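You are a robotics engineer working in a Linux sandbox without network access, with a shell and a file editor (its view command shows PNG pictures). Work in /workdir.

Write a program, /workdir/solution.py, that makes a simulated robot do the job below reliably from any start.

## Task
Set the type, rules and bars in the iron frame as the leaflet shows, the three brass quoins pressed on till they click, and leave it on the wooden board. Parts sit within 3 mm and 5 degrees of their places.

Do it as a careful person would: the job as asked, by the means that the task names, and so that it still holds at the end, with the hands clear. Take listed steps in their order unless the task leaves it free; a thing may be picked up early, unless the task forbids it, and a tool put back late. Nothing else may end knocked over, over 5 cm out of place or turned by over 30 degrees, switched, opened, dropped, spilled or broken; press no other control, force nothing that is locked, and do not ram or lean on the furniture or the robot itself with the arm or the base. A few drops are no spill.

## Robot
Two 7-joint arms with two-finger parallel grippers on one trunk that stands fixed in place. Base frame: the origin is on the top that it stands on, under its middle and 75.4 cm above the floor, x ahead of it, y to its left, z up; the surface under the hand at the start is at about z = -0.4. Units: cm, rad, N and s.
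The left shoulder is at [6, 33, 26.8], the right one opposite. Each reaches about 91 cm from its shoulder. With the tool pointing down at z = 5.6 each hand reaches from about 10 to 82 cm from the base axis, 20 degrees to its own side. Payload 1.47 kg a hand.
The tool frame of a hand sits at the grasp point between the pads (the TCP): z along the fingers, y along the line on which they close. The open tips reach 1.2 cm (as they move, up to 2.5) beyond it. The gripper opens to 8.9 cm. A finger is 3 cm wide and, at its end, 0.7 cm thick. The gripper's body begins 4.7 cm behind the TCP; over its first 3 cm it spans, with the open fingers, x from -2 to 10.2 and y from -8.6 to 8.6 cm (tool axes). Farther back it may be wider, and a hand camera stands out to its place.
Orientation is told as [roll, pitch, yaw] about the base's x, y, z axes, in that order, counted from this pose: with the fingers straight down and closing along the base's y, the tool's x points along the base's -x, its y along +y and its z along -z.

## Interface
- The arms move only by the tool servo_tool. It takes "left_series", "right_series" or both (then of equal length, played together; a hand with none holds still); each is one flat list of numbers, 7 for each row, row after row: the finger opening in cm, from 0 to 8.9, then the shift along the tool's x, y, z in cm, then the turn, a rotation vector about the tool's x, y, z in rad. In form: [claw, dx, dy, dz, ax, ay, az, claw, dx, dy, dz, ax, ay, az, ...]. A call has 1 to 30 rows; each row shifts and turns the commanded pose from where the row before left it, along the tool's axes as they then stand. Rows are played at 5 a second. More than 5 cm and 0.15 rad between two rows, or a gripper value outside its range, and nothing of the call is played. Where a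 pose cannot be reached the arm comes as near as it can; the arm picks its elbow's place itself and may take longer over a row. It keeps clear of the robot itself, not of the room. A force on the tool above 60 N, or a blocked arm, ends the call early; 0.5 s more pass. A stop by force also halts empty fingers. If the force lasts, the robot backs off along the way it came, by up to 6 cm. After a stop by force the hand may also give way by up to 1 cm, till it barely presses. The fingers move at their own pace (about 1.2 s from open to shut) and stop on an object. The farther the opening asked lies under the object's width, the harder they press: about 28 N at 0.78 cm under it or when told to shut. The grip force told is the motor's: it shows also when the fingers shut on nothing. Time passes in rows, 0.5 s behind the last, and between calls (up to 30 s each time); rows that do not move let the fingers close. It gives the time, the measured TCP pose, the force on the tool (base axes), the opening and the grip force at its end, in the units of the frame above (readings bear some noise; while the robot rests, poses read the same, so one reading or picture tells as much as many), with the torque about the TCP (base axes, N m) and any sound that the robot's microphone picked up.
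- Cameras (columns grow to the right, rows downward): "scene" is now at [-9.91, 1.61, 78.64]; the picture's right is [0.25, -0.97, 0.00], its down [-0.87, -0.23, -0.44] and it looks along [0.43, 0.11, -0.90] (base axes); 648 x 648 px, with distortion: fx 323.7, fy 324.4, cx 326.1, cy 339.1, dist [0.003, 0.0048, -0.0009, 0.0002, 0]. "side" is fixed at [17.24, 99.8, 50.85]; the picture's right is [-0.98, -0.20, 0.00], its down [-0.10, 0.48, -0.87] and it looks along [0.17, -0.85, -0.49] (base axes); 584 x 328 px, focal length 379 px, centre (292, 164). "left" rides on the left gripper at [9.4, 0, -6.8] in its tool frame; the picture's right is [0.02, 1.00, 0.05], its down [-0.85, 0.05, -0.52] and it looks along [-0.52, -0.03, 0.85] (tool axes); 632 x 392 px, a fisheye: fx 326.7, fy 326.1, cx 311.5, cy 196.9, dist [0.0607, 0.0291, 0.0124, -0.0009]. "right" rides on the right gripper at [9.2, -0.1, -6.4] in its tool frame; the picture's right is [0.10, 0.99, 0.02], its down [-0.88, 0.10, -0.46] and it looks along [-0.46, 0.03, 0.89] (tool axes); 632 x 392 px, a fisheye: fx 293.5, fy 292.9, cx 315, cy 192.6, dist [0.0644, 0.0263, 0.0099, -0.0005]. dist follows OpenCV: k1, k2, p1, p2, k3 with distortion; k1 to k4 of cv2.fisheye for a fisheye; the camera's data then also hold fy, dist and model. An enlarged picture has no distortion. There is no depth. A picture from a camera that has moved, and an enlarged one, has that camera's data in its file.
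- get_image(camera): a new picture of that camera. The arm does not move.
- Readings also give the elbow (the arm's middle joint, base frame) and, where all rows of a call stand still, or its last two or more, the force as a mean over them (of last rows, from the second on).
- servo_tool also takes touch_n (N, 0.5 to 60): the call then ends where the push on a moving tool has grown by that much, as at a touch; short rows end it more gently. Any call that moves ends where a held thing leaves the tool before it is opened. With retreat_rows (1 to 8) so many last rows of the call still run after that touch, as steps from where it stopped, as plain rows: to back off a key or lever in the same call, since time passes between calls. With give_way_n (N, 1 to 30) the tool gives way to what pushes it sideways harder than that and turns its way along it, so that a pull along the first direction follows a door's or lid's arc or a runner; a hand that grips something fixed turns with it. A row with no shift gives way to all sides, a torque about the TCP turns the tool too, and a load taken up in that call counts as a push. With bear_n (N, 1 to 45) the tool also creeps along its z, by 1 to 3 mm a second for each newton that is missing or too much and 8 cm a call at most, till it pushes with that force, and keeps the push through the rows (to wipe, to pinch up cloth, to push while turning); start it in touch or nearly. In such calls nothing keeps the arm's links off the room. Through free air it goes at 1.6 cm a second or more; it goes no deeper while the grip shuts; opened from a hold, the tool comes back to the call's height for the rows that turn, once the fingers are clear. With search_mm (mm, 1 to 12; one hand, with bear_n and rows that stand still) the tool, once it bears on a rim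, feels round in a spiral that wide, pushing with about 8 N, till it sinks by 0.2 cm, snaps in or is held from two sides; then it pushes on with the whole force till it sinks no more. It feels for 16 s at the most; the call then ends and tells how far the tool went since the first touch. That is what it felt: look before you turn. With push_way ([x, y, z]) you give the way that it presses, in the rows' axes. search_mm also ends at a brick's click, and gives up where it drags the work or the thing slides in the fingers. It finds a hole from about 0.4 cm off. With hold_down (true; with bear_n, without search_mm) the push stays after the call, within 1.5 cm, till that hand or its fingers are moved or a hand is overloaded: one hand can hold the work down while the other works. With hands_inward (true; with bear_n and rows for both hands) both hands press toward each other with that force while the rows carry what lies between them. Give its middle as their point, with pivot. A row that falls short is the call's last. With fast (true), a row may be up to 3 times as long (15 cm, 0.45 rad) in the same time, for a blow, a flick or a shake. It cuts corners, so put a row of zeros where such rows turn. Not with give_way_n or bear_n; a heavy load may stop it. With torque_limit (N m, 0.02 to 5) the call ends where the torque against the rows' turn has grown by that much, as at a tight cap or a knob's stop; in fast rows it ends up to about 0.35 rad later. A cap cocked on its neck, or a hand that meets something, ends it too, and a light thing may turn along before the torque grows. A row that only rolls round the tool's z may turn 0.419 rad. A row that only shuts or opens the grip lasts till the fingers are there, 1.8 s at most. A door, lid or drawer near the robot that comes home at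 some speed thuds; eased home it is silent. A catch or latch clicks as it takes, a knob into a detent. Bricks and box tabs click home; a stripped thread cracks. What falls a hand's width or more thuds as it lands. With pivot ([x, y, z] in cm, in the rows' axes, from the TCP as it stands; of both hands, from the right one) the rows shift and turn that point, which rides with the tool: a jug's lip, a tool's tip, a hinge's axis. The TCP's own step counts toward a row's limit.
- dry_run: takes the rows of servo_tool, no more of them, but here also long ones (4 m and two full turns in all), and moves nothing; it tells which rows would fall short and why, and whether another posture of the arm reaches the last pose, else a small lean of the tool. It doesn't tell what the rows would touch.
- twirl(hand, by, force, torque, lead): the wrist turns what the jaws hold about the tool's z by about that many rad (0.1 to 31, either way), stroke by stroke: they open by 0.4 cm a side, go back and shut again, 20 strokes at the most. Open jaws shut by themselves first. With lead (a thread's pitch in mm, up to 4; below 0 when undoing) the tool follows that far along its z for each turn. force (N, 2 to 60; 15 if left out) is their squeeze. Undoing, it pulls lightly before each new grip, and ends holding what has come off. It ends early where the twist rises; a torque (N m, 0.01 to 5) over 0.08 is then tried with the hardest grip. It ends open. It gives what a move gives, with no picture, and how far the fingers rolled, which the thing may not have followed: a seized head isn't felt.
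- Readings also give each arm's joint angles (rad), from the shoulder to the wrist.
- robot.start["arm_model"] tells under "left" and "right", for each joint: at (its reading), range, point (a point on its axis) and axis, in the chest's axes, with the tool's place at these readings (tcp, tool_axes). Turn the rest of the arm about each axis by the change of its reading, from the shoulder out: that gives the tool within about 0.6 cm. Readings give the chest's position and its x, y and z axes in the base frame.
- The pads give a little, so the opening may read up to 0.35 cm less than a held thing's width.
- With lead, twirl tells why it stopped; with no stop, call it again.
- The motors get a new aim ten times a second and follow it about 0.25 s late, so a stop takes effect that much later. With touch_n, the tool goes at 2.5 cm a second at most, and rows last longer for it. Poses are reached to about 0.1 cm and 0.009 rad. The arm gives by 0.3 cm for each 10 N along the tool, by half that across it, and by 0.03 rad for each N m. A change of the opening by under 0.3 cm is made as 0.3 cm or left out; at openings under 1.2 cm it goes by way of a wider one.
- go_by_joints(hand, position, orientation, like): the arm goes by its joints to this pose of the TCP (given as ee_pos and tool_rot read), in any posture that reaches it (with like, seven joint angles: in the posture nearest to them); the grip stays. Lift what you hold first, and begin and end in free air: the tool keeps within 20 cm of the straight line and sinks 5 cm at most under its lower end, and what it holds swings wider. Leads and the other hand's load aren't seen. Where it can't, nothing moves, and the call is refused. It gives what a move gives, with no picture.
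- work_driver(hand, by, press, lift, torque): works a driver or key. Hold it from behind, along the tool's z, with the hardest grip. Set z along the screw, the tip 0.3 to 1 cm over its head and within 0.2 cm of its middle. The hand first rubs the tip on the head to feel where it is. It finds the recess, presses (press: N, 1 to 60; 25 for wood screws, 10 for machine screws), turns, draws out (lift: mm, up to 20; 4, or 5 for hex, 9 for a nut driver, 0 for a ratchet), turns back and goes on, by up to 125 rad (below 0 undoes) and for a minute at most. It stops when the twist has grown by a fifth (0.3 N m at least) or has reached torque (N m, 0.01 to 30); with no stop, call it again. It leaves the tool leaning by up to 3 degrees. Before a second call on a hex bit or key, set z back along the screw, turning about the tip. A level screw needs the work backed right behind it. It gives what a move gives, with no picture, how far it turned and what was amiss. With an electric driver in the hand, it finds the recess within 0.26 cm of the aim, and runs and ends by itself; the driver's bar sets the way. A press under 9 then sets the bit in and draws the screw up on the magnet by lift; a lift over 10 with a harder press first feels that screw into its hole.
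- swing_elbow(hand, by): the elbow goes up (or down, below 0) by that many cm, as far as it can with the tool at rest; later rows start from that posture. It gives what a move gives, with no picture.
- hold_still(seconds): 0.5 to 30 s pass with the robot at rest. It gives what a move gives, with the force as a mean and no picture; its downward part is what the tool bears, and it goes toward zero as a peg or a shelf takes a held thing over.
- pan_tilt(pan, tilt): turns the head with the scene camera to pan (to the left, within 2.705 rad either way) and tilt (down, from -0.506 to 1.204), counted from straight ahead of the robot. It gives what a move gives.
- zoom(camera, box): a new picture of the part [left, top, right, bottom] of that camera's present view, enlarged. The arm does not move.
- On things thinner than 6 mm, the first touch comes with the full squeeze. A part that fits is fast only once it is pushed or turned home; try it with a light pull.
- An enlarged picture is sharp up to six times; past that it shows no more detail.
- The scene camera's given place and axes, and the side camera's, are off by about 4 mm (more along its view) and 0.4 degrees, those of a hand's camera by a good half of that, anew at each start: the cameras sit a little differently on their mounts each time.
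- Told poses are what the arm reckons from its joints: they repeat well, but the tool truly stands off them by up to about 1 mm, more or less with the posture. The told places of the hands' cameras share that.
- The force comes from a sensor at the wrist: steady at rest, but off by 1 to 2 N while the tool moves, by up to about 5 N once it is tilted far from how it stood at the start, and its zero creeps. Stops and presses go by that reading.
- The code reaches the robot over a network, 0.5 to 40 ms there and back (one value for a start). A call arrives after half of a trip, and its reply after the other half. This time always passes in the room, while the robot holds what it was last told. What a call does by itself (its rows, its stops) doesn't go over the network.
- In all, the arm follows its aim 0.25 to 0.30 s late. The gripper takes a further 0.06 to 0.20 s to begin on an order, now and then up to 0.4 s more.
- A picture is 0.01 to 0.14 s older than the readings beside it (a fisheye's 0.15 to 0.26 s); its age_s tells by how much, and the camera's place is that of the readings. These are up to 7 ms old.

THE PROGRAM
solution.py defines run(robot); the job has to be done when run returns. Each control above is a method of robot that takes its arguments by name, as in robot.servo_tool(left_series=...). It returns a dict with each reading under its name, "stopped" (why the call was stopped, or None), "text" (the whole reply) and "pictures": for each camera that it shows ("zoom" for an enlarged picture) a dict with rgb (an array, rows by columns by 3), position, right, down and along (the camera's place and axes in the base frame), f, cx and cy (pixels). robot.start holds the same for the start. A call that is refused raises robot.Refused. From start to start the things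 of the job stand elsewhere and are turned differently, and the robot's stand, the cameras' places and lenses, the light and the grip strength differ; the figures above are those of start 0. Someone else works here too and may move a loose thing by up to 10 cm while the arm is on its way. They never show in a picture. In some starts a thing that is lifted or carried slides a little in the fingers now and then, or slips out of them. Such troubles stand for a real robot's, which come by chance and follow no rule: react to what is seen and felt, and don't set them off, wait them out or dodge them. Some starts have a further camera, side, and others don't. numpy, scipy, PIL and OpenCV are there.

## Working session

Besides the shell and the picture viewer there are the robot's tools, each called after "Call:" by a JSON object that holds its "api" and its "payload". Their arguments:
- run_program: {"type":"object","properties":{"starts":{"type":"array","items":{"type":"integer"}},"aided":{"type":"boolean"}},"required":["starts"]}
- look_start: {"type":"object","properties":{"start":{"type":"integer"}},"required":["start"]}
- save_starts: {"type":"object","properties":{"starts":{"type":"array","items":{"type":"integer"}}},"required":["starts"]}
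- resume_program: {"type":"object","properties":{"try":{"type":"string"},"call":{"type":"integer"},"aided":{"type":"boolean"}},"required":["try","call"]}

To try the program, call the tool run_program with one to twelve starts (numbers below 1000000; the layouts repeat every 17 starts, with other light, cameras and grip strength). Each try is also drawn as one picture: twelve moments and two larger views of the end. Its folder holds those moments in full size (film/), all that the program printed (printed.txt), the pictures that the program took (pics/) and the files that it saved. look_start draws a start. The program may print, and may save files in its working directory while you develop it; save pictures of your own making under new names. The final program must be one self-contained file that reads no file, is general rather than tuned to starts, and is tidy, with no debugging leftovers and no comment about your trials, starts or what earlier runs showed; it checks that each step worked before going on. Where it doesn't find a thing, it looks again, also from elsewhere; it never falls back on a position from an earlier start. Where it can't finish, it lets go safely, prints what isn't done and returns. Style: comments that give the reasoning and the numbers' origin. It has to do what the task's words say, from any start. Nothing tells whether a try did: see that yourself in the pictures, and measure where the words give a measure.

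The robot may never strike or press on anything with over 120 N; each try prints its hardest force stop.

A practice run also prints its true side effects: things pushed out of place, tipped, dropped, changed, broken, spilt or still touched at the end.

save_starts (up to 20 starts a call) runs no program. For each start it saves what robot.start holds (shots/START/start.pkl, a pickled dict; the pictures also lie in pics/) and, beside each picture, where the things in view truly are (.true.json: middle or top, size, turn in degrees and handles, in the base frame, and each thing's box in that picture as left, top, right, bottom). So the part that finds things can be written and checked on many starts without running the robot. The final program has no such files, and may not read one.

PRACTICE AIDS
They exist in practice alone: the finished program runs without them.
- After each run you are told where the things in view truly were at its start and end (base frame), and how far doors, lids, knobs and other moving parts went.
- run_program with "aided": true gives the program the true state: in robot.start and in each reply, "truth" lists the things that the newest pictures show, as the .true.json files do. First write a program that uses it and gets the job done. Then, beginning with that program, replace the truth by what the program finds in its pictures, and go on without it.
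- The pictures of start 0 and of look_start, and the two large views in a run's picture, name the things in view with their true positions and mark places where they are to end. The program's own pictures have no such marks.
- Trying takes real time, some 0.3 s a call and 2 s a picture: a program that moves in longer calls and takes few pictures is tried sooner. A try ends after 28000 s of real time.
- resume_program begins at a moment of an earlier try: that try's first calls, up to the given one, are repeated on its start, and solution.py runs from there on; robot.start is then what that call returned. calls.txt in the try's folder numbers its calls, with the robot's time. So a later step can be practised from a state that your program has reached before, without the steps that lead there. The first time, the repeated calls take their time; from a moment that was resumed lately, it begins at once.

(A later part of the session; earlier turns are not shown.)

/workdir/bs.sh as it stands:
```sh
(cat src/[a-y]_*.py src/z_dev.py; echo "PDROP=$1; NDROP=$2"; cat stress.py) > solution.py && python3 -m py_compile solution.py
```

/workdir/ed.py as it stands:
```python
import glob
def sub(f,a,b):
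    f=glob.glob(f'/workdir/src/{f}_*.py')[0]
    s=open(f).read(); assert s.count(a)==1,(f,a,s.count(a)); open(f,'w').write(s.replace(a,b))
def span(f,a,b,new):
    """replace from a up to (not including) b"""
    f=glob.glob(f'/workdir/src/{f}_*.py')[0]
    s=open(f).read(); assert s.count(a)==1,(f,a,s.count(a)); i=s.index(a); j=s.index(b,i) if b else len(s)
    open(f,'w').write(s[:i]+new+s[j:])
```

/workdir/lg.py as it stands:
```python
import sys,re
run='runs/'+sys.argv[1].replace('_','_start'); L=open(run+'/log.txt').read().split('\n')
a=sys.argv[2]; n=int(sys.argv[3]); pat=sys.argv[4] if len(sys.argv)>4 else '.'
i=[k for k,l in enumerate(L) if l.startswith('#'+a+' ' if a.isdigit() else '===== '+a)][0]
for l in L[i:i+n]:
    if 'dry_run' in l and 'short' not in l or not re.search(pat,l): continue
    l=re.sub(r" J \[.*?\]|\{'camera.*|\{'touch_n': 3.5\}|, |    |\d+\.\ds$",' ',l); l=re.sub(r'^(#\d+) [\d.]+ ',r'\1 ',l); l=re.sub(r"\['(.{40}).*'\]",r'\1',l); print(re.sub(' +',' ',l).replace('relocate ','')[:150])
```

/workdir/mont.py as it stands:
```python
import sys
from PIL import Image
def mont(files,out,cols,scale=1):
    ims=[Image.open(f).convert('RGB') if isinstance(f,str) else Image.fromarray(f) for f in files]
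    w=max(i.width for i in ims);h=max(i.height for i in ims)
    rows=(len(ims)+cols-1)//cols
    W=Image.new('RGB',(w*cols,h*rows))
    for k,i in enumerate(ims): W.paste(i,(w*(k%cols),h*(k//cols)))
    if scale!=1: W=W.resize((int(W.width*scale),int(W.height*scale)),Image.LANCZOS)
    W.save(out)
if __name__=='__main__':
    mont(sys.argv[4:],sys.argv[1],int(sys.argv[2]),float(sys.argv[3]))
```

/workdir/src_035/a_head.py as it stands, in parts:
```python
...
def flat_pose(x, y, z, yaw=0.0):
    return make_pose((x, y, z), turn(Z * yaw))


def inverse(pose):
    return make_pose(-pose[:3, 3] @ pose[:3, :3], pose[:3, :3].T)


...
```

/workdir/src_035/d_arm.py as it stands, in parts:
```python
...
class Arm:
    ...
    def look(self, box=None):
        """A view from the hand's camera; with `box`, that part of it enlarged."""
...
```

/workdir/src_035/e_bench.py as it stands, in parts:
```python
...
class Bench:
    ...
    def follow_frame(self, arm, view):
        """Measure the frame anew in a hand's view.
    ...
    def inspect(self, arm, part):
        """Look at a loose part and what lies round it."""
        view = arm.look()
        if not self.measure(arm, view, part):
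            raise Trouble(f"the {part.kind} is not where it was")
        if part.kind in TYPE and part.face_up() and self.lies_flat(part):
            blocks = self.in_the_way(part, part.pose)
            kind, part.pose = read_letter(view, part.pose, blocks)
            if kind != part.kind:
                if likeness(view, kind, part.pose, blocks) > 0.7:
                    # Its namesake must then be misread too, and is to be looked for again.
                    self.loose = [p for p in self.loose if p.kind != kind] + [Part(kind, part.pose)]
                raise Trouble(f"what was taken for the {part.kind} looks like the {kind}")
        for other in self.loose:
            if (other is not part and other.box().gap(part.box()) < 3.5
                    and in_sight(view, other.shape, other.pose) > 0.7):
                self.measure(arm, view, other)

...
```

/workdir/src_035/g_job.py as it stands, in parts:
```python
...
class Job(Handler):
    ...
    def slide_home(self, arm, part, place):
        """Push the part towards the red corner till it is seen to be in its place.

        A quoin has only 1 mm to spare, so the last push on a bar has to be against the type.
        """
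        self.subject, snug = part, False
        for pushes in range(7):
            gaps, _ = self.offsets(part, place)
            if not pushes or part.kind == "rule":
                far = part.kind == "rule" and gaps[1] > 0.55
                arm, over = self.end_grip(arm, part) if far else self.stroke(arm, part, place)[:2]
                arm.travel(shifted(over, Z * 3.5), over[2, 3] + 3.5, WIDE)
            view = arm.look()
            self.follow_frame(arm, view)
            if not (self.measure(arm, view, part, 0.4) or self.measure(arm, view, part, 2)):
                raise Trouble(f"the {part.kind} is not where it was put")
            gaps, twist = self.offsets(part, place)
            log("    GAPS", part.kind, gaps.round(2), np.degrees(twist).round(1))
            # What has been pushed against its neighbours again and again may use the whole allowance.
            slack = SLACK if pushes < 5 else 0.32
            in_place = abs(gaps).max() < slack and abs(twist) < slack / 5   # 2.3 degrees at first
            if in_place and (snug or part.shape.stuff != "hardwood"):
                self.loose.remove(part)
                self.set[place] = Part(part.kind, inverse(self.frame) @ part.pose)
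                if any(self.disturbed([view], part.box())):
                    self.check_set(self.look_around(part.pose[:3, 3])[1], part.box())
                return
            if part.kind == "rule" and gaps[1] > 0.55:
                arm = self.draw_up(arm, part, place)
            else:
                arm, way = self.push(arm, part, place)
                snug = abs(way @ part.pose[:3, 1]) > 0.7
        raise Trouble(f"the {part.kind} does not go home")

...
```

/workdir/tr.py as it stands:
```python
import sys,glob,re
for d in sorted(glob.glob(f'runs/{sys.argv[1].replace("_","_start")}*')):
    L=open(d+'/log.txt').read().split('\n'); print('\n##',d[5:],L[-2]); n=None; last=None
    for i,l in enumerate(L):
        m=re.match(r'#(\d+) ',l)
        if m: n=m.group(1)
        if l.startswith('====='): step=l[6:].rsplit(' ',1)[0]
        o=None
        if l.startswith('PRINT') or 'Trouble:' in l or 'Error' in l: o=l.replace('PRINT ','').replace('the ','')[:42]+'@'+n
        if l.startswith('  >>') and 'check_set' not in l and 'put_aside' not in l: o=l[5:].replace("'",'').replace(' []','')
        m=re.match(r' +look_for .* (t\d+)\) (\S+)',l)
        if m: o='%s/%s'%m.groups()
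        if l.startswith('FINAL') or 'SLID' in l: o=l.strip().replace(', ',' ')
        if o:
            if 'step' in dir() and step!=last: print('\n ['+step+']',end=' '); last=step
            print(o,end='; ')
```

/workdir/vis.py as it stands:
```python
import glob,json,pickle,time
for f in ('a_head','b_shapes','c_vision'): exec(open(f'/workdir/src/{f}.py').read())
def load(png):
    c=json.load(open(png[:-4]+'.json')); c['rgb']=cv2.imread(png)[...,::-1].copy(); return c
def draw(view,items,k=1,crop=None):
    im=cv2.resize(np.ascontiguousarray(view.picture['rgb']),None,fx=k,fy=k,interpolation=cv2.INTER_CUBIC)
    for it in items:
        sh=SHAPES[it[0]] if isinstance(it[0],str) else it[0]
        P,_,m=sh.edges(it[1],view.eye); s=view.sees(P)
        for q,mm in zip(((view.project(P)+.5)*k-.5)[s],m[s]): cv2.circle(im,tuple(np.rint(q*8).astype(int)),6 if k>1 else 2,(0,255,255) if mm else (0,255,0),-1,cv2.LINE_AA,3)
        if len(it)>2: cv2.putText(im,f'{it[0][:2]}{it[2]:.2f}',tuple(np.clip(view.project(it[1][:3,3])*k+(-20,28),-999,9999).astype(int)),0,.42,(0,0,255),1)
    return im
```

Call:
{"api": "run_program", "payload": {"starts": [204,205,207,208,211,213,215,217,223,227,229,236]}}

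```text
start 204: the program ran to its end; ended at 1110 s after 732 calls; force stops 0; side effects: none; picture: runs/035_start204/film.png
truly, at the start (base frame, cm): iron frame middle [30.3, 12.7, 1.5], turned -98.0 degrees; wooden board top [32.2, 12.4, -0.4], turned -98.0 degrees; wooden rule middle [36.5, -11.3, 1.7], turned -103.0 degrees; star ornament middle [36.1, 34.3, 1.7], turned -2.0 degrees; wood letter n middle [43.3, 48.3, 1.7], turned -86.0 degrees; wood letter e middle [35.2, 39.1, 1.7], turned 103.0 degrees; wood letter p middle [37.2, 48.3, 1.7], turned -109.0 degrees; wood letter o middle [40.3, 27.1, 1.7], turned -92.0 degrees; star ornament middle [28.9, 35.6, 1.7], turned 64.0 degrees; wooden rule middle [34.4, -8.6, 1.7], turned 75.0 degrees; wood letter o middle [43.1, 38.1, 1.7], turned 131.0 degrees; wood letter i middle [26.1, 29.7, 1.7], turned -98.0 degrees; wood letter d middle [46.6, 15.9, 1.7], turned 82.0 degrees; wood letter u middle [12.0, 41.9, 0.8], turned -104.0 degrees; wood letter t middle [45.5, 22.3, 1.7], turned 42.0 degrees; wood letter s middle [28.6, 42.1, 1.7], turned -95.0 degrees
truly, at the end (base frame, cm): iron frame middle [30.3, 12.7, 1.5], turned -98.0 degrees; wooden board top [32.2, 12.4, -0.4], turned -98.0 degrees; wooden rule middle [27.2, 14.8, 2.2], turned -98.0 degrees; star ornament middle [35.6, 20.8, 2.2], turned 82.0 degrees; wood letter n middle [35.2, 18.1, 2.2], turned -98.0 degrees; wood letter e middle [34.9, 15.2, 2.2], turned -98.0 degrees; wood letter p middle [34.5, 12.6, 2.2], turned -98.0 degrees; wood letter o middle [34.1, 9.6, 2.2], turned -98.0 degrees; star ornament middle [33.8, 6.9, 2.2], turned 82.0 degrees; wooden rule middle [32.2, 14.2, 2.2], turned 82.0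 degrees; wood letter o middle [30.6, 20.9, 2.2], turned 82.0 degrees; wood letter i middle [30.3, 18.6, 2.2], turned -98.0 degrees; wood letter d middle [30.0, 16.4, 2.2], turned -98.0 degrees; wood letter u middle [29.6, 13.3, 2.2], turned -98.0 degrees; wood letter t middle [29.2, 10.5, 2.2], turned -98.0 degrees; wood letter s middle [28.8, 7.8, 2.2], turned -98.0 degrees
set 20

start 205: the program ran to its end; ended at 1059 s after 712 calls; force stops 0; side effects: none; picture: runs/035_start205/film.png
truly, at the start (base frame, cm): iron frame middle [27.2, -17.5, 0.9], turned -91.0 degrees; wooden board top [29.1, -17.5, -1.0], turned -91.0 degrees; wooden rule middle [37.3, -37.1, 1.0], turned 83.0 degrees; star ornament middle [35.3, 0.6, 1.0], turned -30.0 degrees; wood letter n middle [38.0, 8.9, 1.0], turned -166.0 degrees; wood letter e middle [3.0, 17.1, 0.2], turned -134.0 degrees; wood letter p middle [28.8, 11.6, 1.0], turned 16.0 degrees; wood letter o middle [41.6, -4.3, 1.0], turned -39.0 degrees; star ornament middle [21.3, 4.6, 1.0], turned -54.0 degrees; wooden rule middle [34.3, -39.2, 1.0], turned 89.0 degrees; wood letter o middle [38.4, 15.2, 1.0], turned 150.0 degrees; wood letter i middle [21.3, -1.6, 1.0], turned -91.0 degrees; wood letter d middle [28.8, -1.7, 1.0], turned -91.0 degrees; wood letter u middle [11.1, 9.3, 0.2], turned 12.0 degrees; wood letter t middle [26.5, 16.8, 1.0], turned -79.0 degrees; wood letter s middle [40.2, -10.3, 1.0], turned 98.0 degrees
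truly, at the end (base frame, cm): iron frame middle [27.2, -17.5, 0.9], turned -91.0 degrees; wooden board top [29.1, -17.5, -1.0], turned -91.0 degrees; wooden rule middle [33.9, -15.9, 1.5], turned 89.0 degrees; star ornament middle [31.5, -8.9, 1.5], turned -91.0 degrees; wood letter n middle [31.4, -11.6, 1.5], turned 89.0 degrees; wood letter e middle [31.4, -14.5, 1.5], turned -91.0 degrees; wood letter p middle [31.4, -17.2, 1.5], turned -91.0 degrees; wood letter o middle [31.3, -20.2, 1.5], turned -91.0 degrees; star ornament middle [31.3, -22.8, 1.5], turned -91.0 degrees; wooden rule middle [28.9, -15.8, 1.5], turned 89.0 degrees; wood letter o middle [26.5, -9.4, 1.5], turned 89.0 degrees; wood letter i middle [26.4, -11.7, 1.5], turned -91.0 degrees; wood letter d middle [26.4, -13.9, 1.5], turned -91.0 degrees; wood letter u middle [26.4, -17.0, 1.5], turned -91.0 degrees; wood letter t middle [26.3, -19.9, 1.5], turned -91.0 degrees; wood letter s middle [26.3, -22.5, 1.5], turned 89.0 degrees
set 20

start 207: the program ran to its end; ended at 961 s after 732 calls; force stops 0; side effects: none; picture: runs/035_start207/film.png
truly, at the start (base frame, cm): iron frame middle [27.5, 2.7, 1.8], turned -86.0 degrees; wooden board top [29.5, 2.9, 0.0], turned -86.0 degrees; wooden rule middle [38.8, -19.7, 2.0], turned 104.0 degrees; star ornament middle [28.2, 26.6, 2.0], turned -49.0 degrees; wood letter n middle [35.7, 38.0, 2.0], turned -96.0 degrees; wood letter e middle [35.5, 25.5, 2.0], turned 47.0 degrees; wood letter p middle [41.4, 14.7, 2.0], turned 95.0 degrees; wood letter o middle [17.8, 35.6, 2.0], turned 21.0 degrees; star ornament middle [20.0, 26.2, 2.0], turned -96.0 degrees; wooden rule middle [35.4, -20.1, 2.0], turned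 99.0 degrees; wood letter o middle [35.9, 19.3, 2.0], turned 6.0 degrees; wood letter i middle [20.1, 18.3, 2.0], turned -86.0 degrees; wood letter d middle [28.0, 18.8, 2.0], turned -86.0 degrees; wood letter u middle [32.4, 31.4, 2.0], turned -169.0 degrees; wood letter t middle [19.3, 30.7, 2.0], turned 101.0 degrees; wood letter s middle [42.2, 6.3, 2.0], turned 76.0 degrees
truly, at the end (base frame, cm): iron frame middle [27.6, 2.8, 1.8], turned -86.0 degrees; wooden board top [29.5, 2.9, 0.0], turned -86.0 degrees; wooden rule middle [24.1, 4.2, 2.5], turned 94.0 degrees; star ornament middle [31.2, 11.7, 2.5], turned -86.0 degrees; wood letter n middle [31.3, 9.0, 2.5], turned -86.0 degrees; wood letter e middle [31.5, 6.1, 2.5], turned -86.0 degrees; wood letter p middle [31.7, 3.4, 2.5], turned -86.0 degrees; wood letter o middle [26.2, 10.8, 2.5], turned -86.0 degrees; star ornament middle [32.0, -2.2, 2.5], turned -86.0 degrees; wooden rule middle [29.1, 4.6, 2.5], turned 94.0 degrees; wood letter o middle [31.9, 0.4, 2.5], turned -86.0 degrees; wood letter i middle [26.3, 8.5, 2.5], turned -86.0 degrees; wood letter d middle [26.5, 6.3, 2.5], turned -86.0 degrees; wood letter u middle [26.7, 3.2, 2.5], turned -86.0 degrees; wood letter t middle [26.9, 0.4, 2.5], turned -86.0 degrees; wood letter s middle [27.0, -2.3, 2.5], turned 94.0 degrees
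set 20

start 208: the program ran to its end; ended at 1170 s after 787 calls; force stops 0; side effects: none; picture: runs/035_start208/film.png
truly, at the start (base frame, cm): iron frame middle [27.6, -9.5, 1.7], turned -88.0 degrees; wooden board top [29.6, -9.4, -0.2], turned -88.0 degrees; wooden rule middle [41.6, -31.4, 1.8], turned 96.0 degrees; star ornament middle [42.1, 10.7, 1.8], turned 111.0 degrees; wood letter n middle [17.7, 25.0, 1.8], turned -122.0 degrees; wood letter e middle [25.9, 20.1, 1.8], turned 106.0 degrees; wood letter p middle [26.3, 27.2, 1.8], turned 47.0 degrees; wood letter o middle [42.2, -2.9, 1.8], turned 5.0 degrees; star ornament middle [21.8, 13.6, 1.8], turned 97.0 degrees; wooden rule middle [36.2, -31.6, 1.8], turned 92.0 degrees; wood letter o middle [35.8, 26.4, 1.8], turned -88.0 degrees; wood letter i middle [20.6, 6.7, 1.8], turned -88.0 degrees; wood letter d middle [28.5, 7.0, 1.8], turned -88.0 degrees; wood letter u middle [42.7, -11.0, 1.8], turned -37.0 degrees; wood letter t middle [36.0, 15.6, 1.8], turned 106.0 degrees; wood letter s middle [19.0, 19.9, 1.8], turned 79.0 degrees
truly, at the end (base frame, cm): iron frame middle [27.6, -9.4, 1.7], turned -88.0 degrees; wooden board top [29.6, -9.4, -0.2], turned -88.0 degrees; wooden rule middle [24.2, -7.9, 2.3], turned 92.0 degrees; star ornament middle [32.0, -14.6, 2.3], turned 92.0 degrees; wood letter n middle [31.6, -3.3, 2.3], turned -88.0 degrees; wood letter e middle [31.7, -6.2, 2.3], turned -88.0 degrees; wood letter p middle [31.8, -8.9, 2.3], turned -88.0 degrees; wood letter o middle [31.9, -11.9, 2.3], turned -88.0 degrees; star ornament middle [31.5, -0.6, 2.3], turned 92.0 degrees; wooden rule middle [29.2, -7.7, 2.3], turned 92.0 degrees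; wood letter o middle [26.5, -1.4, 2.3], turned -88.0 degrees; wood letter i middle [26.6, -3.7, 2.3], turned 92.0 degrees; wood letter d middle [26.7, -5.9, 2.3], turned -88.0 degrees; wood letter u middle [26.8, -9.0, 2.3], turned -88.0 degrees; wood letter t middle [26.9, -11.8, 2.3], turned -88.0 degrees; wood letter s middle [27.0, -14.5, 2.3], turned 92.0 degrees
set 20

start 211: the program ran to its end; ended at 984 s after 708 calls; force stops 0; side effects: none; picture: runs/035_start211/film.png
truly, at the start (base frame, cm): iron frame middle [28.5, 4.7, 1.2], turned -91.0 degrees; wooden board top [30.5, 4.7, -0.7], turned -91.0 degrees; wooden rule middle [39.5, -17.9, 1.4], turned 89.0 degrees; star ornament middle [29.1, 26.0, 1.4], turned 97.0 degrees; wood letter n middle [37.6, 32.4, 1.4], turned -178.0 degrees; wood letter e middle [43.5, 4.6, 1.4], turned 173.0 degrees; wood letter p middle [43.7, 16.1, 1.4], turned 80.0 degrees; wood letter o middle [39.0, 19.7, 1.4], turned 95.0 degrees; star ornament middle [20.6, 27.4, 1.4], turned 76.0 degrees; wooden rule middle [35.7, -16.7, 1.4], turned 89.0 degrees; wood letter o middle [21.2, 38.8, 1.4], turned 33.0 degrees; wood letter i middle [22.4, 20.4, 1.4], turned -91.0 degrees; wood letter d middle [30.3, 20.2, 1.4], turned -91.0 degrees; wood letter u middle [39.3, 39.4, 1.4], turned -178.0 degrees; wood letter t middle [39.9, 25.8, 1.4], turned -98.0 degrees; wood letter s middle [21.0, 32.4, 1.4], turned -117.0 degrees
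truly, at the end (base frame, cm): iron frame middle [28.5, 4.8, 1.2], turned -91.0 degrees; wooden board top [30.5, 4.7, -0.7], turned -91.0 degrees; wooden rule middle [25.2, 6.5, 1.9], turned 89.0 degrees; star ornament middle [32.9, 13.3, 1.9], turned 89.0 degrees; wood letter n middle [32.8, 10.6, 1.9], turned 89.0 degrees; wood letter e middle [32.8, 7.7, 1.9], turned -91.0 degrees; wood letter p middle [32.7, 5.0, 1.9], turned -91.0 degrees; wood letter o middle [32.6, 2.0, 1.9], turned 89.0 degrees; star ornament middle [32.6, -0.6, 1.9], turned 89.0 degrees; wooden rule middle [30.2, 6.4, 1.9], turned 89.0 degrees; wood letter o middle [27.9, 12.9, 1.9], turned -91.0 degrees; wood letter i middle [27.8, 10.6, 1.9], turned -91.0 degrees; wood letter d middle [27.8, 8.3, 1.9], turned -91.0 degrees; wood letter u middle [27.7, 5.3, 1.9], turned -91.0 degrees; wood letter t middle [27.6, 2.4, 1.9], turned -91.0 degrees; wood letter s middle [27.6, -0.3, 1.9], turned -91.0 degrees
set 20

start 213: the program ran to its end; ended at 936 s after 661 calls; force stops 0; side effects: none; picture: runs/035_start213/film.png
truly, at the start (base frame, cm): iron frame middle [27.1, 2.2, 1.3], turned -91.0 degrees; wooden board top [29.1, 2.1, -0.5], turned -91.0 degrees; wooden rule middle [38.9, -21.3, 1.5], turned -81.0 degrees; star ornament middle [29.5, 24.7, 1.5], turned 150.0 degrees; wood letter n middle [39.3, 6.5, 1.5], turned -105.0 degrees; wood letter e middle [28.4, 32.1, 1.5], turned 82.0 degrees; wood letter p middle [38.5, 30.8, 1.5], turned 113.0 degrees; wood letter o middle [36.6, 19.8, 1.5], turned 161.0 degrees; star ornament middle [20.3, 25.4, 1.5], turned -82.0 degrees; wooden rule middle [34.8, -19.6, 1.5], turned 94.0 degrees; wood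 letter o middle [35.8, 36.9, 1.5], turned -23.0 degrees; wood letter i middle [21.1, 18.5, 1.5], turned -91.0 degrees; wood letter d middle [40.4, 13.0, 1.5], turned -80.0 degrees; wood letter u middle [19.4, 38.2, 1.5], turned -79.0 degrees; wood letter t middle [41.0, 17.5, 1.5], turned 71.0 degrees; wood letter s middle [20.4, 31.5, 1.5], turned 82.0 degrees
truly, at the end (base frame, cm): iron frame middle [27.1, 2.2, 1.3], turned -91.0 degrees; wooden board top [29.1, 2.1, -0.5], turned -91.0 degrees; wooden rule middle [23.8, 3.9, 2.0], turned -91.0 degrees; star ornament middle [31.5, 10.7, 2.0], turned 89.0 degrees; wood letter n middle [31.4, 8.0, 2.0], turned -91.0 degrees; wood letter e middle [31.4, 5.1, 2.0], turned -91.0 degrees; wood letter p middle [31.3, 2.5, 2.0], turned -91.0 degrees; wood letter o middle [31.3, -0.6, 2.0], turned 89.0 degrees; star ornament middle [31.2, -3.2, 2.0], turned -91.0 degrees; wooden rule middle [28.8, 3.8, 2.0], turned 89.0 degrees; wood letter o middle [26.5, 10.3, 2.0], turned -91.0 degrees; wood letter i middle [26.4, 8.0, 2.0], turned -91.0 degrees; wood letter d middle [26.4, 5.7, 2.0], turned -91.0 degrees; wood letter u middle [26.3, 2.7, 2.0], turned -91.0 degrees; wood letter t middle [26.2, -0.2, 2.0], turned -91.0 degrees; wood letter s middle [26.2, -2.9, 2.0], turned 89.0 degrees
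set 20

start 215: the program ran to its end; ended at 1049 s after 736 calls; force stops 0; side effects: none; picture: runs/035_start215/film.png
truly, at the start (base frame, cm): iron frame middle [27.0, -1.8, 1.2], turned -93.0 degrees; wooden board top [29.0, -1.9, -0.7], turned -93.0 degrees; wooden rule middle [38.4, -22.5, 1.4], turned 90.0 degrees; star ornament middle [29.7, 20.1, 1.4], turned 60.0 degrees; wood letter n middle [37.2, 26.6, 1.4], turned 114.0 degrees; wood letter e middle [35.8, 20.3, 1.4], turned -9.0 degrees; wood letter p middle [41.0, 6.2, 1.4], turned -149.0 degrees; wood letter o middle [35.9, 13.7, 1.4], turned 115.0 degrees; star ornament middle [23.0, 21.4, 1.4], turned 114.0 degrees; wooden rule middle [32.4, -23.4, 1.4], turned 95.0 degrees; wood letter o middle [37.8, 33.3, 1.4], turned 130.0 degrees; wood letter i middle [21.7, 14.4, 1.4], turned -93.0 degrees; wood letter d middle [31.9, 31.6, 1.4], turned -169.0 degrees; wood letter u middle [22.0, 34.1, 1.4], turned -149.0 degrees; wood letter t middle [30.4, 24.8, 1.4], turned -28.0 degrees; wood letter s middle [21.8, 27.7, 1.4], turned 89.0 degrees
truly, at the end (base frame, cm): iron frame middle [27.1, -1.7, 1.2], turned -93.0 degrees; wooden board top [29.0, -1.9, -0.7], turned -93.0 degrees; wooden rule middle [23.8, 0.1, 1.9], turned 87.0 degrees; star ornament middle [31.7, 6.6, 1.9], turned 87.0 degrees; wood letter n middle [31.6, 4.0, 1.9], turned 87.0 degrees; wood letter e middle [31.4, 1.1, 1.9], turned -93.0 degrees; wood letter p middle [31.2, -1.6, 1.9], turned -93.0 degrees; wood letter o middle [31.1, -4.6, 1.9], turned 87.0 degrees; star ornament middle [30.9, -7.3, 1.9], turned 87.0 degrees; wooden rule middle [33.8, -0.5, 1.9], turned 87.0 degrees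; wood letter o middle [26.7, 6.4, 1.9], turned 87.0 degrees; wood letter i middle [26.6, 4.1, 1.9], turned -93.0 degrees; wood letter d middle [26.4, 1.8, 1.9], turned -93.0 degrees; wood letter u middle [26.3, -1.2, 1.9], turned -93.0 degrees; wood letter t middle [26.1, -4.1, 1.9], turned -93.0 degrees; wood letter s middle [25.9, -6.7, 1.9], turned 87.0 degrees
set 20

start 217: the program ran to its end; ended at 1020 s after 733 calls; force stops 0; side effects: none; picture: runs/035_start217/film.png
truly, at the start (base frame, cm): iron frame middle [28.0, -0.6, 0.9], turned -91.0 degrees; wooden board top [29.9, -0.6, -1.0], turned -91.0 degrees; wooden rule middle [38.8, -23.7, 1.0], turned 91.0 degrees; star ornament middle [27.8, 20.7, 1.0], turned 78.0 degrees; wood letter n middle [37.1, 14.6, 1.0], turned 85.0 degrees; wood letter e middle [27.8, 28.0, 1.0], turned 69.0 degrees; wood letter p middle [42.9, 5.8, 1.0], turned -160.0 degrees; wood letter o middle [19.9, 33.1, 1.0], turned 124.0 degrees; star ornament middle [9.8, 22.0, 0.2], turned -179.0 degrees; wooden rule middle [35.4, -23.5, 1.0], turned 88.0 degrees; wood letter o middle [38.4, 33.3, 1.0], turned -154.0 degrees; wood letter i middle [22.0, 14.8, 1.0], turned -91.0 degrees; wood letter d middle [29.6, 14.7, 1.0], turned -91.0 degrees; wood letter u middle [39.0, 25.4, 1.0], turned -163.0 degrees; wood letter t middle [42.3, 13.4, 1.0], turned 121.0 degrees; wood letter s middle [20.1, 27.3, 1.0], turned -75.0 degrees
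truly, at the end (base frame, cm): iron frame middle [28.0, -0.5, 0.9], turned -91.0 degrees; wooden board top [29.9, -0.6, -1.0], turned -91.0 degrees; wooden rule middle [24.7, 1.2, 1.5], turned 89.0 degrees; star ornament middle [32.3, 8.1, 1.5], turned 89.0 degrees; wood letter n middle [32.2, 5.4, 1.5], turned 89.0 degrees; wood letter e middle [32.2, 2.5, 1.5], turned -91.0 degrees; wood letter p middle [32.2, -0.2, 1.5], turned -91.0 degrees; wood letter o middle [32.1, -3.2, 1.5], turned 89.0 degrees; star ornament middle [32.1, -5.9, 1.5], turned -91.0 degrees; wooden rule middle [29.7, 1.1, 1.5], turned 89.0 degrees; wood letter o middle [27.3, 7.6, 1.5], turned 89.0 degrees; wood letter i middle [27.2, 5.3, 1.5], turned -91.0 degrees; wood letter d middle [27.2, 3.0, 1.5], turned -91.0 degrees; wood letter u middle [27.2, 0.0, 1.5], turned -91.0 degrees; wood letter t middle [27.1, -2.9, 1.5], turned -91.0 degrees; wood letter s middle [27.1, -5.6, 1.5], turned -91.0 degrees
set 20

start 223: the program ran to its end; ended at 1048 s after 711 calls; force stops 0; side effects: none; picture: runs/035_start223/film.png
truly, at the start (base frame, cm): iron frame middle [30.7, -6.3, 1.8], turned -77.0 degrees; wooden board top [32.6, -5.9, -0.1], turned -77.0 degrees; wooden rule middle [45.4, -25.6, 1.9], turned 104.0 degrees; star ornament middle [26.8, 17.0, 1.9], turned 117.0 degrees; wood letter n middle [41.6, 9.0, 1.9], turned -129.0 degrees; wood letter e middle [35.8, 11.7, 1.9], turned 14.0 degrees; wood letter p middle [25.4, 27.9, 1.9], turned 95.0 degrees; wood letter o middle [32.8, 29.9, 1.9], turned 136.0 degrees; star ornament middle [5.7, 10.1, 1.1], turned -86.0 degrees; wooden rule middle [42.3, -24.7, 1.9], turned 105.0 degrees; wood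 letter o middle [17.1, 26.5, 1.9], turned 96.0 degrees; wood letter i middle [21.2, 7.6, 1.9], turned -77.0 degrees; wood letter d middle [28.6, 9.3, 1.9], turned -77.0 degrees; wood letter u middle [32.7, 22.0, 1.9], turned 104.0 degrees; wood letter t middle [41.7, 15.1, 1.9], turned 23.0 degrees; wood letter s middle [16.4, 21.2, 1.9], turned 103.0 degrees
truly, at the end (base frame, cm): iron frame middle [30.8, -6.3, 1.8], turned -77.0 degrees; wooden board top [32.6, -5.9, -0.1], turned -77.0 degrees; wooden rule middle [27.1, -5.4, 2.4], turned 103.0 degrees; star ornament middle [32.9, 3.1, 2.4], turned 103.0 degrees; wood letter n middle [33.5, 0.5, 2.4], turned -77.0 degrees; wood letter e middle [34.1, -2.3, 2.4], turned -77.0 degrees; wood letter p middle [34.7, -5.0, 2.4], turned -77.0 degrees; wood letter o middle [28.1, 1.4, 2.4], turned 103.0 degrees; star ornament middle [36.0, -10.5, 2.4], turned -77.0 degrees; wooden rule middle [32.0, -4.3, 2.4], turned 103.0 degrees; wood letter o middle [35.4, -7.9, 2.4], turned 103.0 degrees; wood letter i middle [28.6, -0.8, 2.4], turned -77.0 degrees; wood letter d middle [29.1, -3.0, 2.4], turned -77.0 degrees; wood letter u middle [29.8, -6.0, 2.4], turned -77.0 degrees; wood letter t middle [30.5, -8.8, 2.4], turned -77.0 degrees; wood letter s middle [31.1, -11.4, 2.4], turned 103.0 degrees
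set 20

start 227: the program ran to its end; ended at 1078 s after 744 calls; force stops 0; side effects: none; picture: runs/035_start227/film.png
truly, at the start (base frame, cm): iron frame middle [25.7, 10.7, 1.6], turned -105.0 degrees; wooden board top [27.6, 10.2, -0.3], turned -105.0 degrees; wooden rule middle [31.4, -10.1, 1.7], turned 76.0 degrees; star ornament middle [39.6, 15.6, 1.7], turned 178.0 degrees; wood letter n middle [43.3, 38.2, 1.7], turned -116.0 degrees; wood letter e middle [14.4, 42.6, 0.9], turned 0.0 degrees; wood letter p middle [34.1, 33.8, 1.7], turned 45.0 degrees; wood letter o middle [39.1, 21.7, 1.7], turned 133.0 degrees; star ornament middle [25.0, 32.8, 1.7], turned 75.0 degrees; wooden rule middle [27.8, -11.4, 1.7], turned 75.0 degrees; wood letter o middle [40.0, 8.8, 1.7], turned -163.0 degrees; wood letter i middle [23.4, 27.1, 1.7], turned -105.0 degrees; wood letter d middle [31.0, 25.0, 1.7], turned -105.0 degrees; wood letter u middle [27.3, 45.7, 1.7], turned 70.0 degrees; wood letter t middle [40.8, 27.4, 1.7], turned 53.0 degrees; wood letter s middle [37.1, 39.8, 1.7], turned 77.0 degrees
truly, at the end (base frame, cm): iron frame middle [25.7, 10.7, 1.6], turned -105.0 degrees; wooden board top [27.6, 10.2, -0.3], turned -105.0 degrees; wooden rule middle [27.8, 11.9, 2.2], turned 75.0 degrees; star ornament middle [32.0, 18.0, 2.2], turned -105.0 degrees; wood letter n middle [31.3, 15.4, 2.2], turned -105.0 degrees; wood letter e middle [30.5, 12.6, 2.2], turned -105.0 degrees; wood letter p middle [29.9, 10.0, 2.2], turned -105.0 degrees; wood letter o middle [27.0, 18.7, 2.2], turned -105.0 degrees; star ornament middle [28.4, 4.5, 2.2], turned 75.0 degrees; wooden rule middle [22.9, 13.2, 2.2], turned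 75.0 degrees; wood letter o middle [29.1, 7.1, 2.2], turned -105.0 degrees; wood letter i middle [26.4, 16.5, 2.2], turned -105.0 degrees; wood letter d middle [25.8, 14.3, 2.2], turned -105.0 degrees; wood letter u middle [25.1, 11.4, 2.2], turned -105.0 degrees; wood letter t middle [24.3, 8.6, 2.2], turned -105.0 degrees; wood letter s middle [23.6, 6.0, 2.2], turned 75.0 degrees
set 20

start 229: the program ran to its end; ended at 1176 s after 767 calls; force stops 0; side effects: none; picture: runs/035_start229/film.png
truly, at the start (base frame, cm): iron frame middle [25.6, 11.4, 1.7], turned -104.0 degrees; wooden board top [27.5, 10.9, -0.2], turned -104.0 degrees; wooden rule middle [35.4, 4.5, 1.9], turned 79.0 degrees; star ornament middle [32.2, 32.8, 1.9], turned 79.0 degrees; wood letter n middle [25.2, 43.9, 1.9], turned 165.0 degrees; wood letter e middle [13.8, 42.5, 1.0], turned 158.0 degrees; wood letter p middle [40.9, 27.4, 1.9], turned 71.0 degrees; wood letter o middle [41.0, 18.6, 1.9], turned -54.0 degrees; star ornament middle [23.6, 35.3, 1.9], turned 94.0 degrees; wooden rule middle [28.7, -11.6, 1.9], turned 81.0 degrees; wood letter o middle [33.8, 45.0, 1.9], turned 169.0 degrees; wood letter i middle [23.1, 27.9, 1.9], turned -104.0 degrees; wood letter d middle [30.7, 26.0, 1.9], turned -104.0 degrees; wood letter u middle [43.8, 40.4, 1.9], turned -17.0 degrees; wood letter t middle [40.1, 34.2, 1.9], turned -120.0 degrees; wood letter s middle [35.1, 37.2, 1.9], turned 77.0 degrees
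truly, at the end (base frame, cm): iron frame middle [25.6, 11.4, 1.7], turned -104.0 degrees; wooden board top [27.5, 10.9, -0.2], turned -104.0 degrees; wooden rule middle [32.5, 11.4, 2.4], turned 76.0 degrees; star ornament middle [31.7, 18.8, 2.4], turned 76.0 degrees; wood letter n middle [31.1, 16.2, 2.4], turned 76.0 degrees; wood letter e middle [30.4, 13.4, 2.4], turned -104.0 degrees; wood letter p middle [29.8, 10.8, 2.4], turned -104.0 degrees; wood letter o middle [29.0, 7.8, 2.4], turned -104.0 degrees; star ornament middle [28.4, 5.3, 2.4], turned 76.0 degrees; wooden rule middle [22.8, 13.8, 2.4], turned 76.0 degrees; wood letter o middle [26.7, 19.5, 2.4], turned 76.0 degrees; wood letter i middle [26.2, 17.2, 2.4], turned -104.0 degrees; wood letter d middle [25.7, 15.0, 2.4], turned -104.0 degrees; wood letter u middle [24.9, 12.1, 2.4], turned -104.0 degrees; wood letter t middle [24.2, 9.3, 2.4], turned -104.0 degrees; wood letter s middle [23.6, 6.7, 2.4], turned 76.0 degrees
set 20

start 236: the program ran to its end; ended at 998 s after 691 calls; force stops 0; side effects: none; picture: runs/035_start236/film.png
truly, at the start (base frame, cm): iron frame middle [30.0, -6.3, 1.5], turned -93.0 degrees; wooden board top [32.0, -6.4, -0.3], turned -93.0 degrees; wooden rule middle [40.3, -29.3, 1.7], turned 89.0 degrees; star ornament middle [46.8, 2.2, 1.7], turned -30.0 degrees; wood letter n middle [38.8, 8.2, 1.7], turned 120.0 degrees; wood letter e middle [8.9, 20.3, 0.9], turned -120.0 degrees; wood letter p middle [25.5, 26.3, 1.7], turned 15.0 degrees; wood letter o middle [42.5, -11.1, 1.7], turned 97.0 degrees; star ornament middle [26.0, 16.4, 1.7], turned -72.0 degrees; wooden rule middle [36.4, -28.9, 1.7], turned -100.0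 degrees; wood letter o middle [43.2, 27.0, 1.7], turned 170.0 degrees; wood letter i middle [24.4, 9.7, 1.7], turned -93.0 degrees; wood letter d middle [32.4, 9.3, 1.7], turned -93.0 degrees; wood letter u middle [41.6, 15.9, 1.7], turned 26.0 degrees; wood letter t middle [35.4, 27.7, 1.7], turned 45.0 degrees; wood letter s middle [31.9, 19.3, 1.7], turned -98.0 degrees
truly, at the end (base frame, cm): iron frame middle [30.1, -6.2, 1.5], turned -93.0 degrees; wooden board top [32.0, -6.4, -0.3], turned -93.0 degrees; wooden rule middle [26.8, -4.4, 2.2], turned 87.0 degrees; star ornament middle [34.7, 2.2, 2.2], turned -93.0 degrees; wood letter n middle [34.5, -0.5, 2.2], turned 87.0 degrees; wood letter e middle [34.4, -3.4, 2.2], turned -93.0 degrees; wood letter p middle [34.2, -6.1, 2.2], turned -93.0 degrees; wood letter o middle [34.1, -9.1, 2.2], turned 87.0 degrees; star ornament middle [33.9, -11.8, 2.2], turned -93.0 degrees; wooden rule middle [31.8, -4.7, 2.2], turned -93.0 degrees; wood letter o middle [29.7, 1.9, 2.2], turned 87.0 degrees; wood letter i middle [29.5, -0.4, 2.2], turned -93.0 degrees; wood letter d middle [29.4, -2.7, 2.2], turned -93.0 degrees; wood letter u middle [29.2, -5.7, 2.2], turned -93.0 degrees; wood letter t middle [29.1, -8.6, 2.2], turned -93.0 degrees; wood letter s middle [28.9, -11.2, 2.2], turned -93.0 degrees
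set 20
```

```bash
cd /workdir && python3 tr.py 035; echo; for d in runs/035*; do echo -n "${d: -3}: "; grep "QUOIN" $d/log.txt | awk '{printf "%s ", $NF}'; echo -n " | stalls "; grep -v dry_run $d/log.txt | grep -c "robot's body"; done
```

```text
## 035_start204 real 1765 cpu 141

 [quoin] quoin did not come along@588; t0/0.82; FINAL 20 [[0.04 -0.03 0.09] [0.05 -0.03 0.11] [-0.02 -0.03 -0.17] [-0.04 -0.01 -0.04] [0.0 0.02 0.01]]; The forme is set and all three quoins have@732; 
## 035_start205 real 1623 cpu 113

 [U] SLID U 0.35; 
 [quoin] FINAL 20 [[-0.02 -0.0 0.12] [0.09 -0.03 -0.04] [0.02 -0.01 -0.03] [0.01 -0.03 0.06] [0.07 0.01 -0.04]]; The forme is set and all three quoins have@712; 
## 035_start207 real 1582 cpu 99

 [quoin] FINAL 20 [[-0.01 -0.01 0.16] [0.05 -0.08 0.11] [-0.02 -0.04 -0.07] [-0.01 -0.01 -0.0] [0.03 -0.02 -0.03]]; The forme is set and all three quoins have@732; 
## 035_start208 real 1814 cpu 149

 [I] I did not come along@334; t90/0.81; move_aside [I]; hand_over; 
 [quoin] FINAL 20 [[0.01 0.01 0.09] [0.03 -0.0 0.06] [-0.01 0.01 -0.0] [0.02 -0.01 -0.04] [0.03 0.01 -0.09]]; The forme is set and all three quoins have@787; 
## 035_start211 real 1612 cpu 98

 [quoin] FINAL 20 [[0.04 0.02 0.11] [0.06 0.05 0.06] [-0.01 -0.03 -0.04] [-0.03 -0.01 0.01] [-0.0 0.0 0.04]]; The forme is set and all three quoins have@708; 
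## 035_start213 real 1487 cpu 102

 [quoin] FINAL 20 [[0.0 -0.0 0.05] [0.08 0.03 0.04] [-0.01 -0.05 -0.04] [-0.02 -0.03 -0.02] [0.0 -0.01 -0.0]]; The forme is set and all three quoins have@661; 
## 035_start215 real 1707 cpu 133

 [quoin] FINAL 20 [[0.01 0.02 0.15] [0.07 -0.07 0.06] [0.02 -0.04 -0.04] [0.02 0.02 0.0] [0.03 -0.01 -0.03]]; The forme is set and all three quoins have@736; 
## 035_start217 real 1687 cpu 161

 [star] star is not where it was@98; t0/1.10; 
 [quoin] FINAL 20 [[-0.0 0.01 0.11] [0.03 -0.04 0.05] [-0.01 -0.01 0.05] [0.01 -0.01 -0.0] [0.04 0.01 -0.05]]; The forme is set and all three quoins have@733; 
## 035_start223 real 1681 cpu 147

 [star] star is not where it was@86; t0/1.09; 
 [quoin] FINAL 20 [[0.03 -0.03 0.14] [0.03 0.02 0.11] [0.02 0.03 0.04] [-0.02 0.02 0.01] [-0.02 0.03 -0.05]]; The forme is set and all three quoins have@711; 
## 035_start227 real 1719 cpu 122

 [quoin] FINAL 20 [[0.07 -0.06 0.18] [0.04 0.01 0.18] [0.02 -0.03 0.01] [0.0 -0.02 -0.02] [-0.03 -0.0 0.09]]; The forme is set and all three quoins have@744; 
## 035_start229 real 1910 cpu 206

 [N] SLID N 0.27; 
 [star] star is not where it was@250; t0/1.11; SLID star 0.31; 
 [U] SLID U 0.71; 
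 [long bar] long bar does not go home@604; t0/0.77; 
 [quoin] FINAL 20 [[0.02 0.0 0.08] [0.03 -0.03 0.12] [-0.01 -0.03 -0.06] [0.01 -0.02 -0.03] [-0.01 0.01 0.02]]; The forme is set and all three quoins have@767; 
## 035_start236 real 1596 cpu 114

 [quoin] FINAL 20 [[0.05 -0.02 0.09] [0.08 -0.08 0.07] [0.02 -0.05 0.07] [0.01 -0.05 -0.05] [0.06 -0.01 -0.05]]; The forme is set and all three quoins have@691; 
204: 0.15 0.15 0.14  | stalls 0
205: 0.01 0.03 -0.01  | stalls 0
207: 0.16 0.16 0.14  | stalls 0
208: 0.13 0.11 0.14  | stalls 0
211: 0.09 0.13 0.09  | stalls 0
213: 0.14 0.12 0.14  | stalls 0
215: 0.13 0.14 0.11  | stalls 1
217: 0.16 0.13 0.14  | stalls 0
223: 0.07 0.32 0.11  | stalls 0
227: 0.13 0.54 0.8 1.24 0.74 0.23 0.39  | stalls 1
229: 0.22 0.09 0.13  | stalls 1
236: 0.09 0.11 0.09  | stalls 1
```

```bash
cd /workdir && python3 lg.py 035_229 "long bar" 130 "GAPS|touch_n|PRINT|====" | cut -c1-110; echo; n=$(grep -n "QUOIN" runs/035_start227/log.txt | sed -n 2p | cut -d: -f1); sed -n "$((n-12)),$((n+50))p" runs/035_start227/log.txt | grep -E "QUOIN|INHAND|PRESS|choose|frame" | cut -c1-120; grep "GAPS .*bar" runs/035_start227/log.txt
```

```text
===== long bar 0
#559 R [19.49 -17.02 4.37] [0 0 -99] F [0.0 0.1 -0.2] w 2.4 0.2 
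#564 R [19.0 4.77 4.85] [0 0 -104] F [0.1 0.2 0.0] w 1.2 20.7 ["stopped in row 12 (right hand): the force on t
 GAPS long bar [1.69 0.44] 0.0
#571 R [19.97 8.4 4.5] [12 0 -14] F [0.6 -0.1 -0.6] w 8.83 0.1 
#572 R [20.46 10.39 4.52] [12 0 -14] F [0.6 -1.5 0.1] w 8.88 0.3 ["stopped in row 9 (right hand): the force on
 GAPS long bar [-0.02 0.42] 0.3
#577 R [24.48 13.31 4.48] [11 0 -104] F [0.7 0.4 -0.8] w 8.83 0.0 
#578 R [25.28 13.18 4.59] [12 0 -104] F [-1.9 1.4 -0.8] w 8.88 1.5 
 GAPS long bar [0.08 0.23] 0.3
#582 R [24.71 13.24 4.54] [12 0 -104] F [0.5 0.4 -0.5] w 8.83 0.0 
#583 R [25.25 13.14 4.53] [11 0 -104] F [-2.9 0.1 0.4] w 8.88 1.8 
 GAPS long bar [0.23 0.49] 0.3
#587 R [24.33 13.17 4.52] [11 0 -104] F [0.6 0.4 -0.3] w 8.83 0.1 
#588 R [25.24 12.97 4.47] [11 0 -104] F [-2.2 0.6 -0.5] w 8.88 1.4 
 GAPS long bar [0.15 0.23] 0.4
#592 R [24.62 13.16 4.54] [11 0 -104] F [0.7 0.5 -0.4] w 8.83 0.0 
#593 R [25.25 13.02 4.54] [11 0 -104] F [-2.0 1.8 -0.8] w 8.88 1.2 
 GAPS long bar [0.21 0.36] 0.4
#597 R [24.53 13.22 4.46] [11 0 -104] F [0.5 0.4 -0.4] w 8.83 0.1 
#598 R [25.23 13.01 4.51] [11 0 -104] F [-2.2 0.3 0.0] w 8.88 1.9 
 GAPS long bar [0.26 0.46] 0.4
#602 R [24.37 13.09 4.52] [11 0 -104] F [0.7 0.4 -0.2] w 8.83 0.1 
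#603 R [25.22 12.98 4.52] [11 0 -104] F [-0.7 0.6 -0.2] w 8.88 1.0 ["stopped in row 6 (right hand): the force 
PRINT the long bar does not go home
===== long bar 1

    choose_grasp right h180 tilt0 w1.4 o2.56 (13.47 -8.52 0.61 y0.0 t0) 0.1s
    INHAND quoin -0.04 0 0.65
    relocate frame (25.77 10.64 0.61 y-104.9 t0) 0.76 d0.03 0.1s
    relocate frame (25.77 10.64 0.61 y-104.9 t0) 0.76 d0.03 0.1s
    QUOIN [0. 0. 0.] 0.54
    QUOIN [-0.2  0.   0. ] 0.8
    QUOIN [0.2 0.  0. ] 1.24
    QUOIN [-0.1   0.17  0.  ] 0.74
    QUOIN [-0.1  -0.17  0.  ] 0.23
    PRESS 0.19
    choose_grasp right h180 tilt0 w1.4 o2.56 (12.25 -14.04 0.61 y0.0 t0) 0.1s
    choose_grasp right h180 tilt0 w1.4 o2.56 (11.95 -13.86 0.61 y0.0 t0) 0.1s
    choose_grasp right h180 tilt0 w1.4 o2.56 (12.00 -13.85 0.61 y0.0 t0) 0.1s
    INHAND quoin 0.15 0 0.67
    relocate frame (25.75 10.67 0.61 y-105.0 t0) 0.61 d0.03 0.0s
    GAPS long bar [1.76 0.36] -0.1
    GAPS long bar [-0.02  0.35] 0.3
    GAPS long bar [0.06 0.02] 0.5
    GAPS short bar [0.94 1.64] 4.4
    GAPS short bar [0.91 0.02] 3.1
    GAPS short bar [0.07 0.03] 0.2
```

```bash
cd /workdir && python3 lg.py 035_229 579 16 "relocate|get_image|GAPS"; python3 lg.py 035_229 604 70 "long bar|====" | tail -12; OMP_NUM_THREADS=1 python3 fv.py 035 229:585,229:-585 1 2
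```

```text
#580 get_image 
 frame (25.57 11.38 0.75 y-104.1 t0) 0.77 d0.09 
 frame (25.57 11.38 0.75 y-104.1 t0) 0.77 d0.09 
 long bar (21.53 14.06 1.25 y76.2 t0) 0.77 d0.24 
 GAPS long bar [0.08 0.23] 0.3
#585 get_image 
 frame (25.55 11.35 0.75 y-104.1 t0) 0.69 d0.03 
 frame (25.55 11.35 0.75 y-104.1 t0) 0.69 d0.03 
 long bar (21.67 13.98 1.25 y76.4 t0) 0.38 d0.09 
 long bar (21.22 13.95 1.25 y76.3 t0) 0.76 d0.53 
 GAPS long bar [0.23 0.49] 0.3
PRINT the long bar does not go home
===== long bar 1
 look_for long bar (21.75 13.94 1.27 y76.1 t0) 0.77 
===== long bar 1
 long bar (21.76 13.97 1.27 y76.1 t0) 0.77 d0.03 
 GAPS long bar [ 0.14 -0. ] 0.4
 long bar (21.75 13.99 1.27 y76.1 t0) 0.74 d0.02 
 GAPS long bar [0.11 0. ] 0.3
 long bar (21.70 13.79 1.27 y76.1 t0) 0.74 d0.21 
===== short bar 0
```

View /workdir/v/a.png

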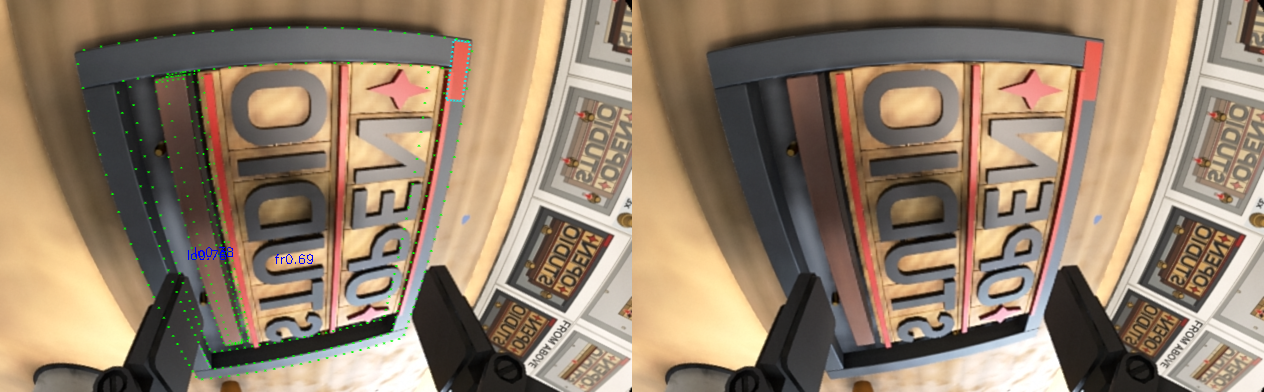

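```bash
cd /workdir && cat > e1.py <<'EOF'
from ed import *
sub('g','''        self.subject, snug = part, False
''','''        self.subject, bar, snug = part, part.shape.stuff == "hardwood", False
''')
sub('g','''            view = arm.look()
            self.follow_frame(arm, view)
''','''            view, felt = arm.look(), part.pose
            self.follow_frame(arm, view)
''')
sub('g','''is not where it was put")
''','''is not where it was put")
            if snug:
                # The type's shadow on the bar, some 5 mm wide, can pass for its edge: touch goes first.
                across = np.clip((inverse(part.pose) @ felt)[1, 3], -0.6, 0.6)
                part.pose = part.pose @ flat_pose(0, across, 0)
''')
sub('g','''(snug or part.shape.stuff != "hardwood")''','''(snug or not bar)''')
sub('g','''snug = abs(way @''','''snug = bar and abs(way @''')
EOF
python3 e1.py; cat stress.py; sh bs.sh "{'type':.12,'rule':.25,'long bar':.35,'short bar':.35,'quoin':.25}" 4
```

```text
# ======== forced slips (development only)
_rng=np.random.default_rng(); _carry=Handler.carry; _play=Arm.play; _arm=[None]; _count=[0]
def carry(s,goal):
    if _rng.random()<PDROP[s.held[1].kind if s.held[1].kind not in TYPE else 'type'] and _count[0]<NDROP: _arm[0]=s.held[0]
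    try: return _carry(s,goal)
    finally: _arm[0]=None
def play(s,rows,**k):
    g=_arm[0]
    if g is None or g.arm is not s or len(rows)<6: return _play(s,rows,**k)
    _arm[0]=None; _count[0]+=1; n=int(_rng.integers(2,len(rows)-1)); rows=[list(r) for r in rows[:n+2]]
    for r in rows[n:]: r[0]=g.width+1
    log('PRINT FORCED DROP'); _play(s,rows+[[g.width+1]+[0]*6]*3); _play(s,[[s.claw]+[0]*6]*2); s.reply['stopped']='slip'
    return False
Handler.carry=carry; Arm.play=play
```

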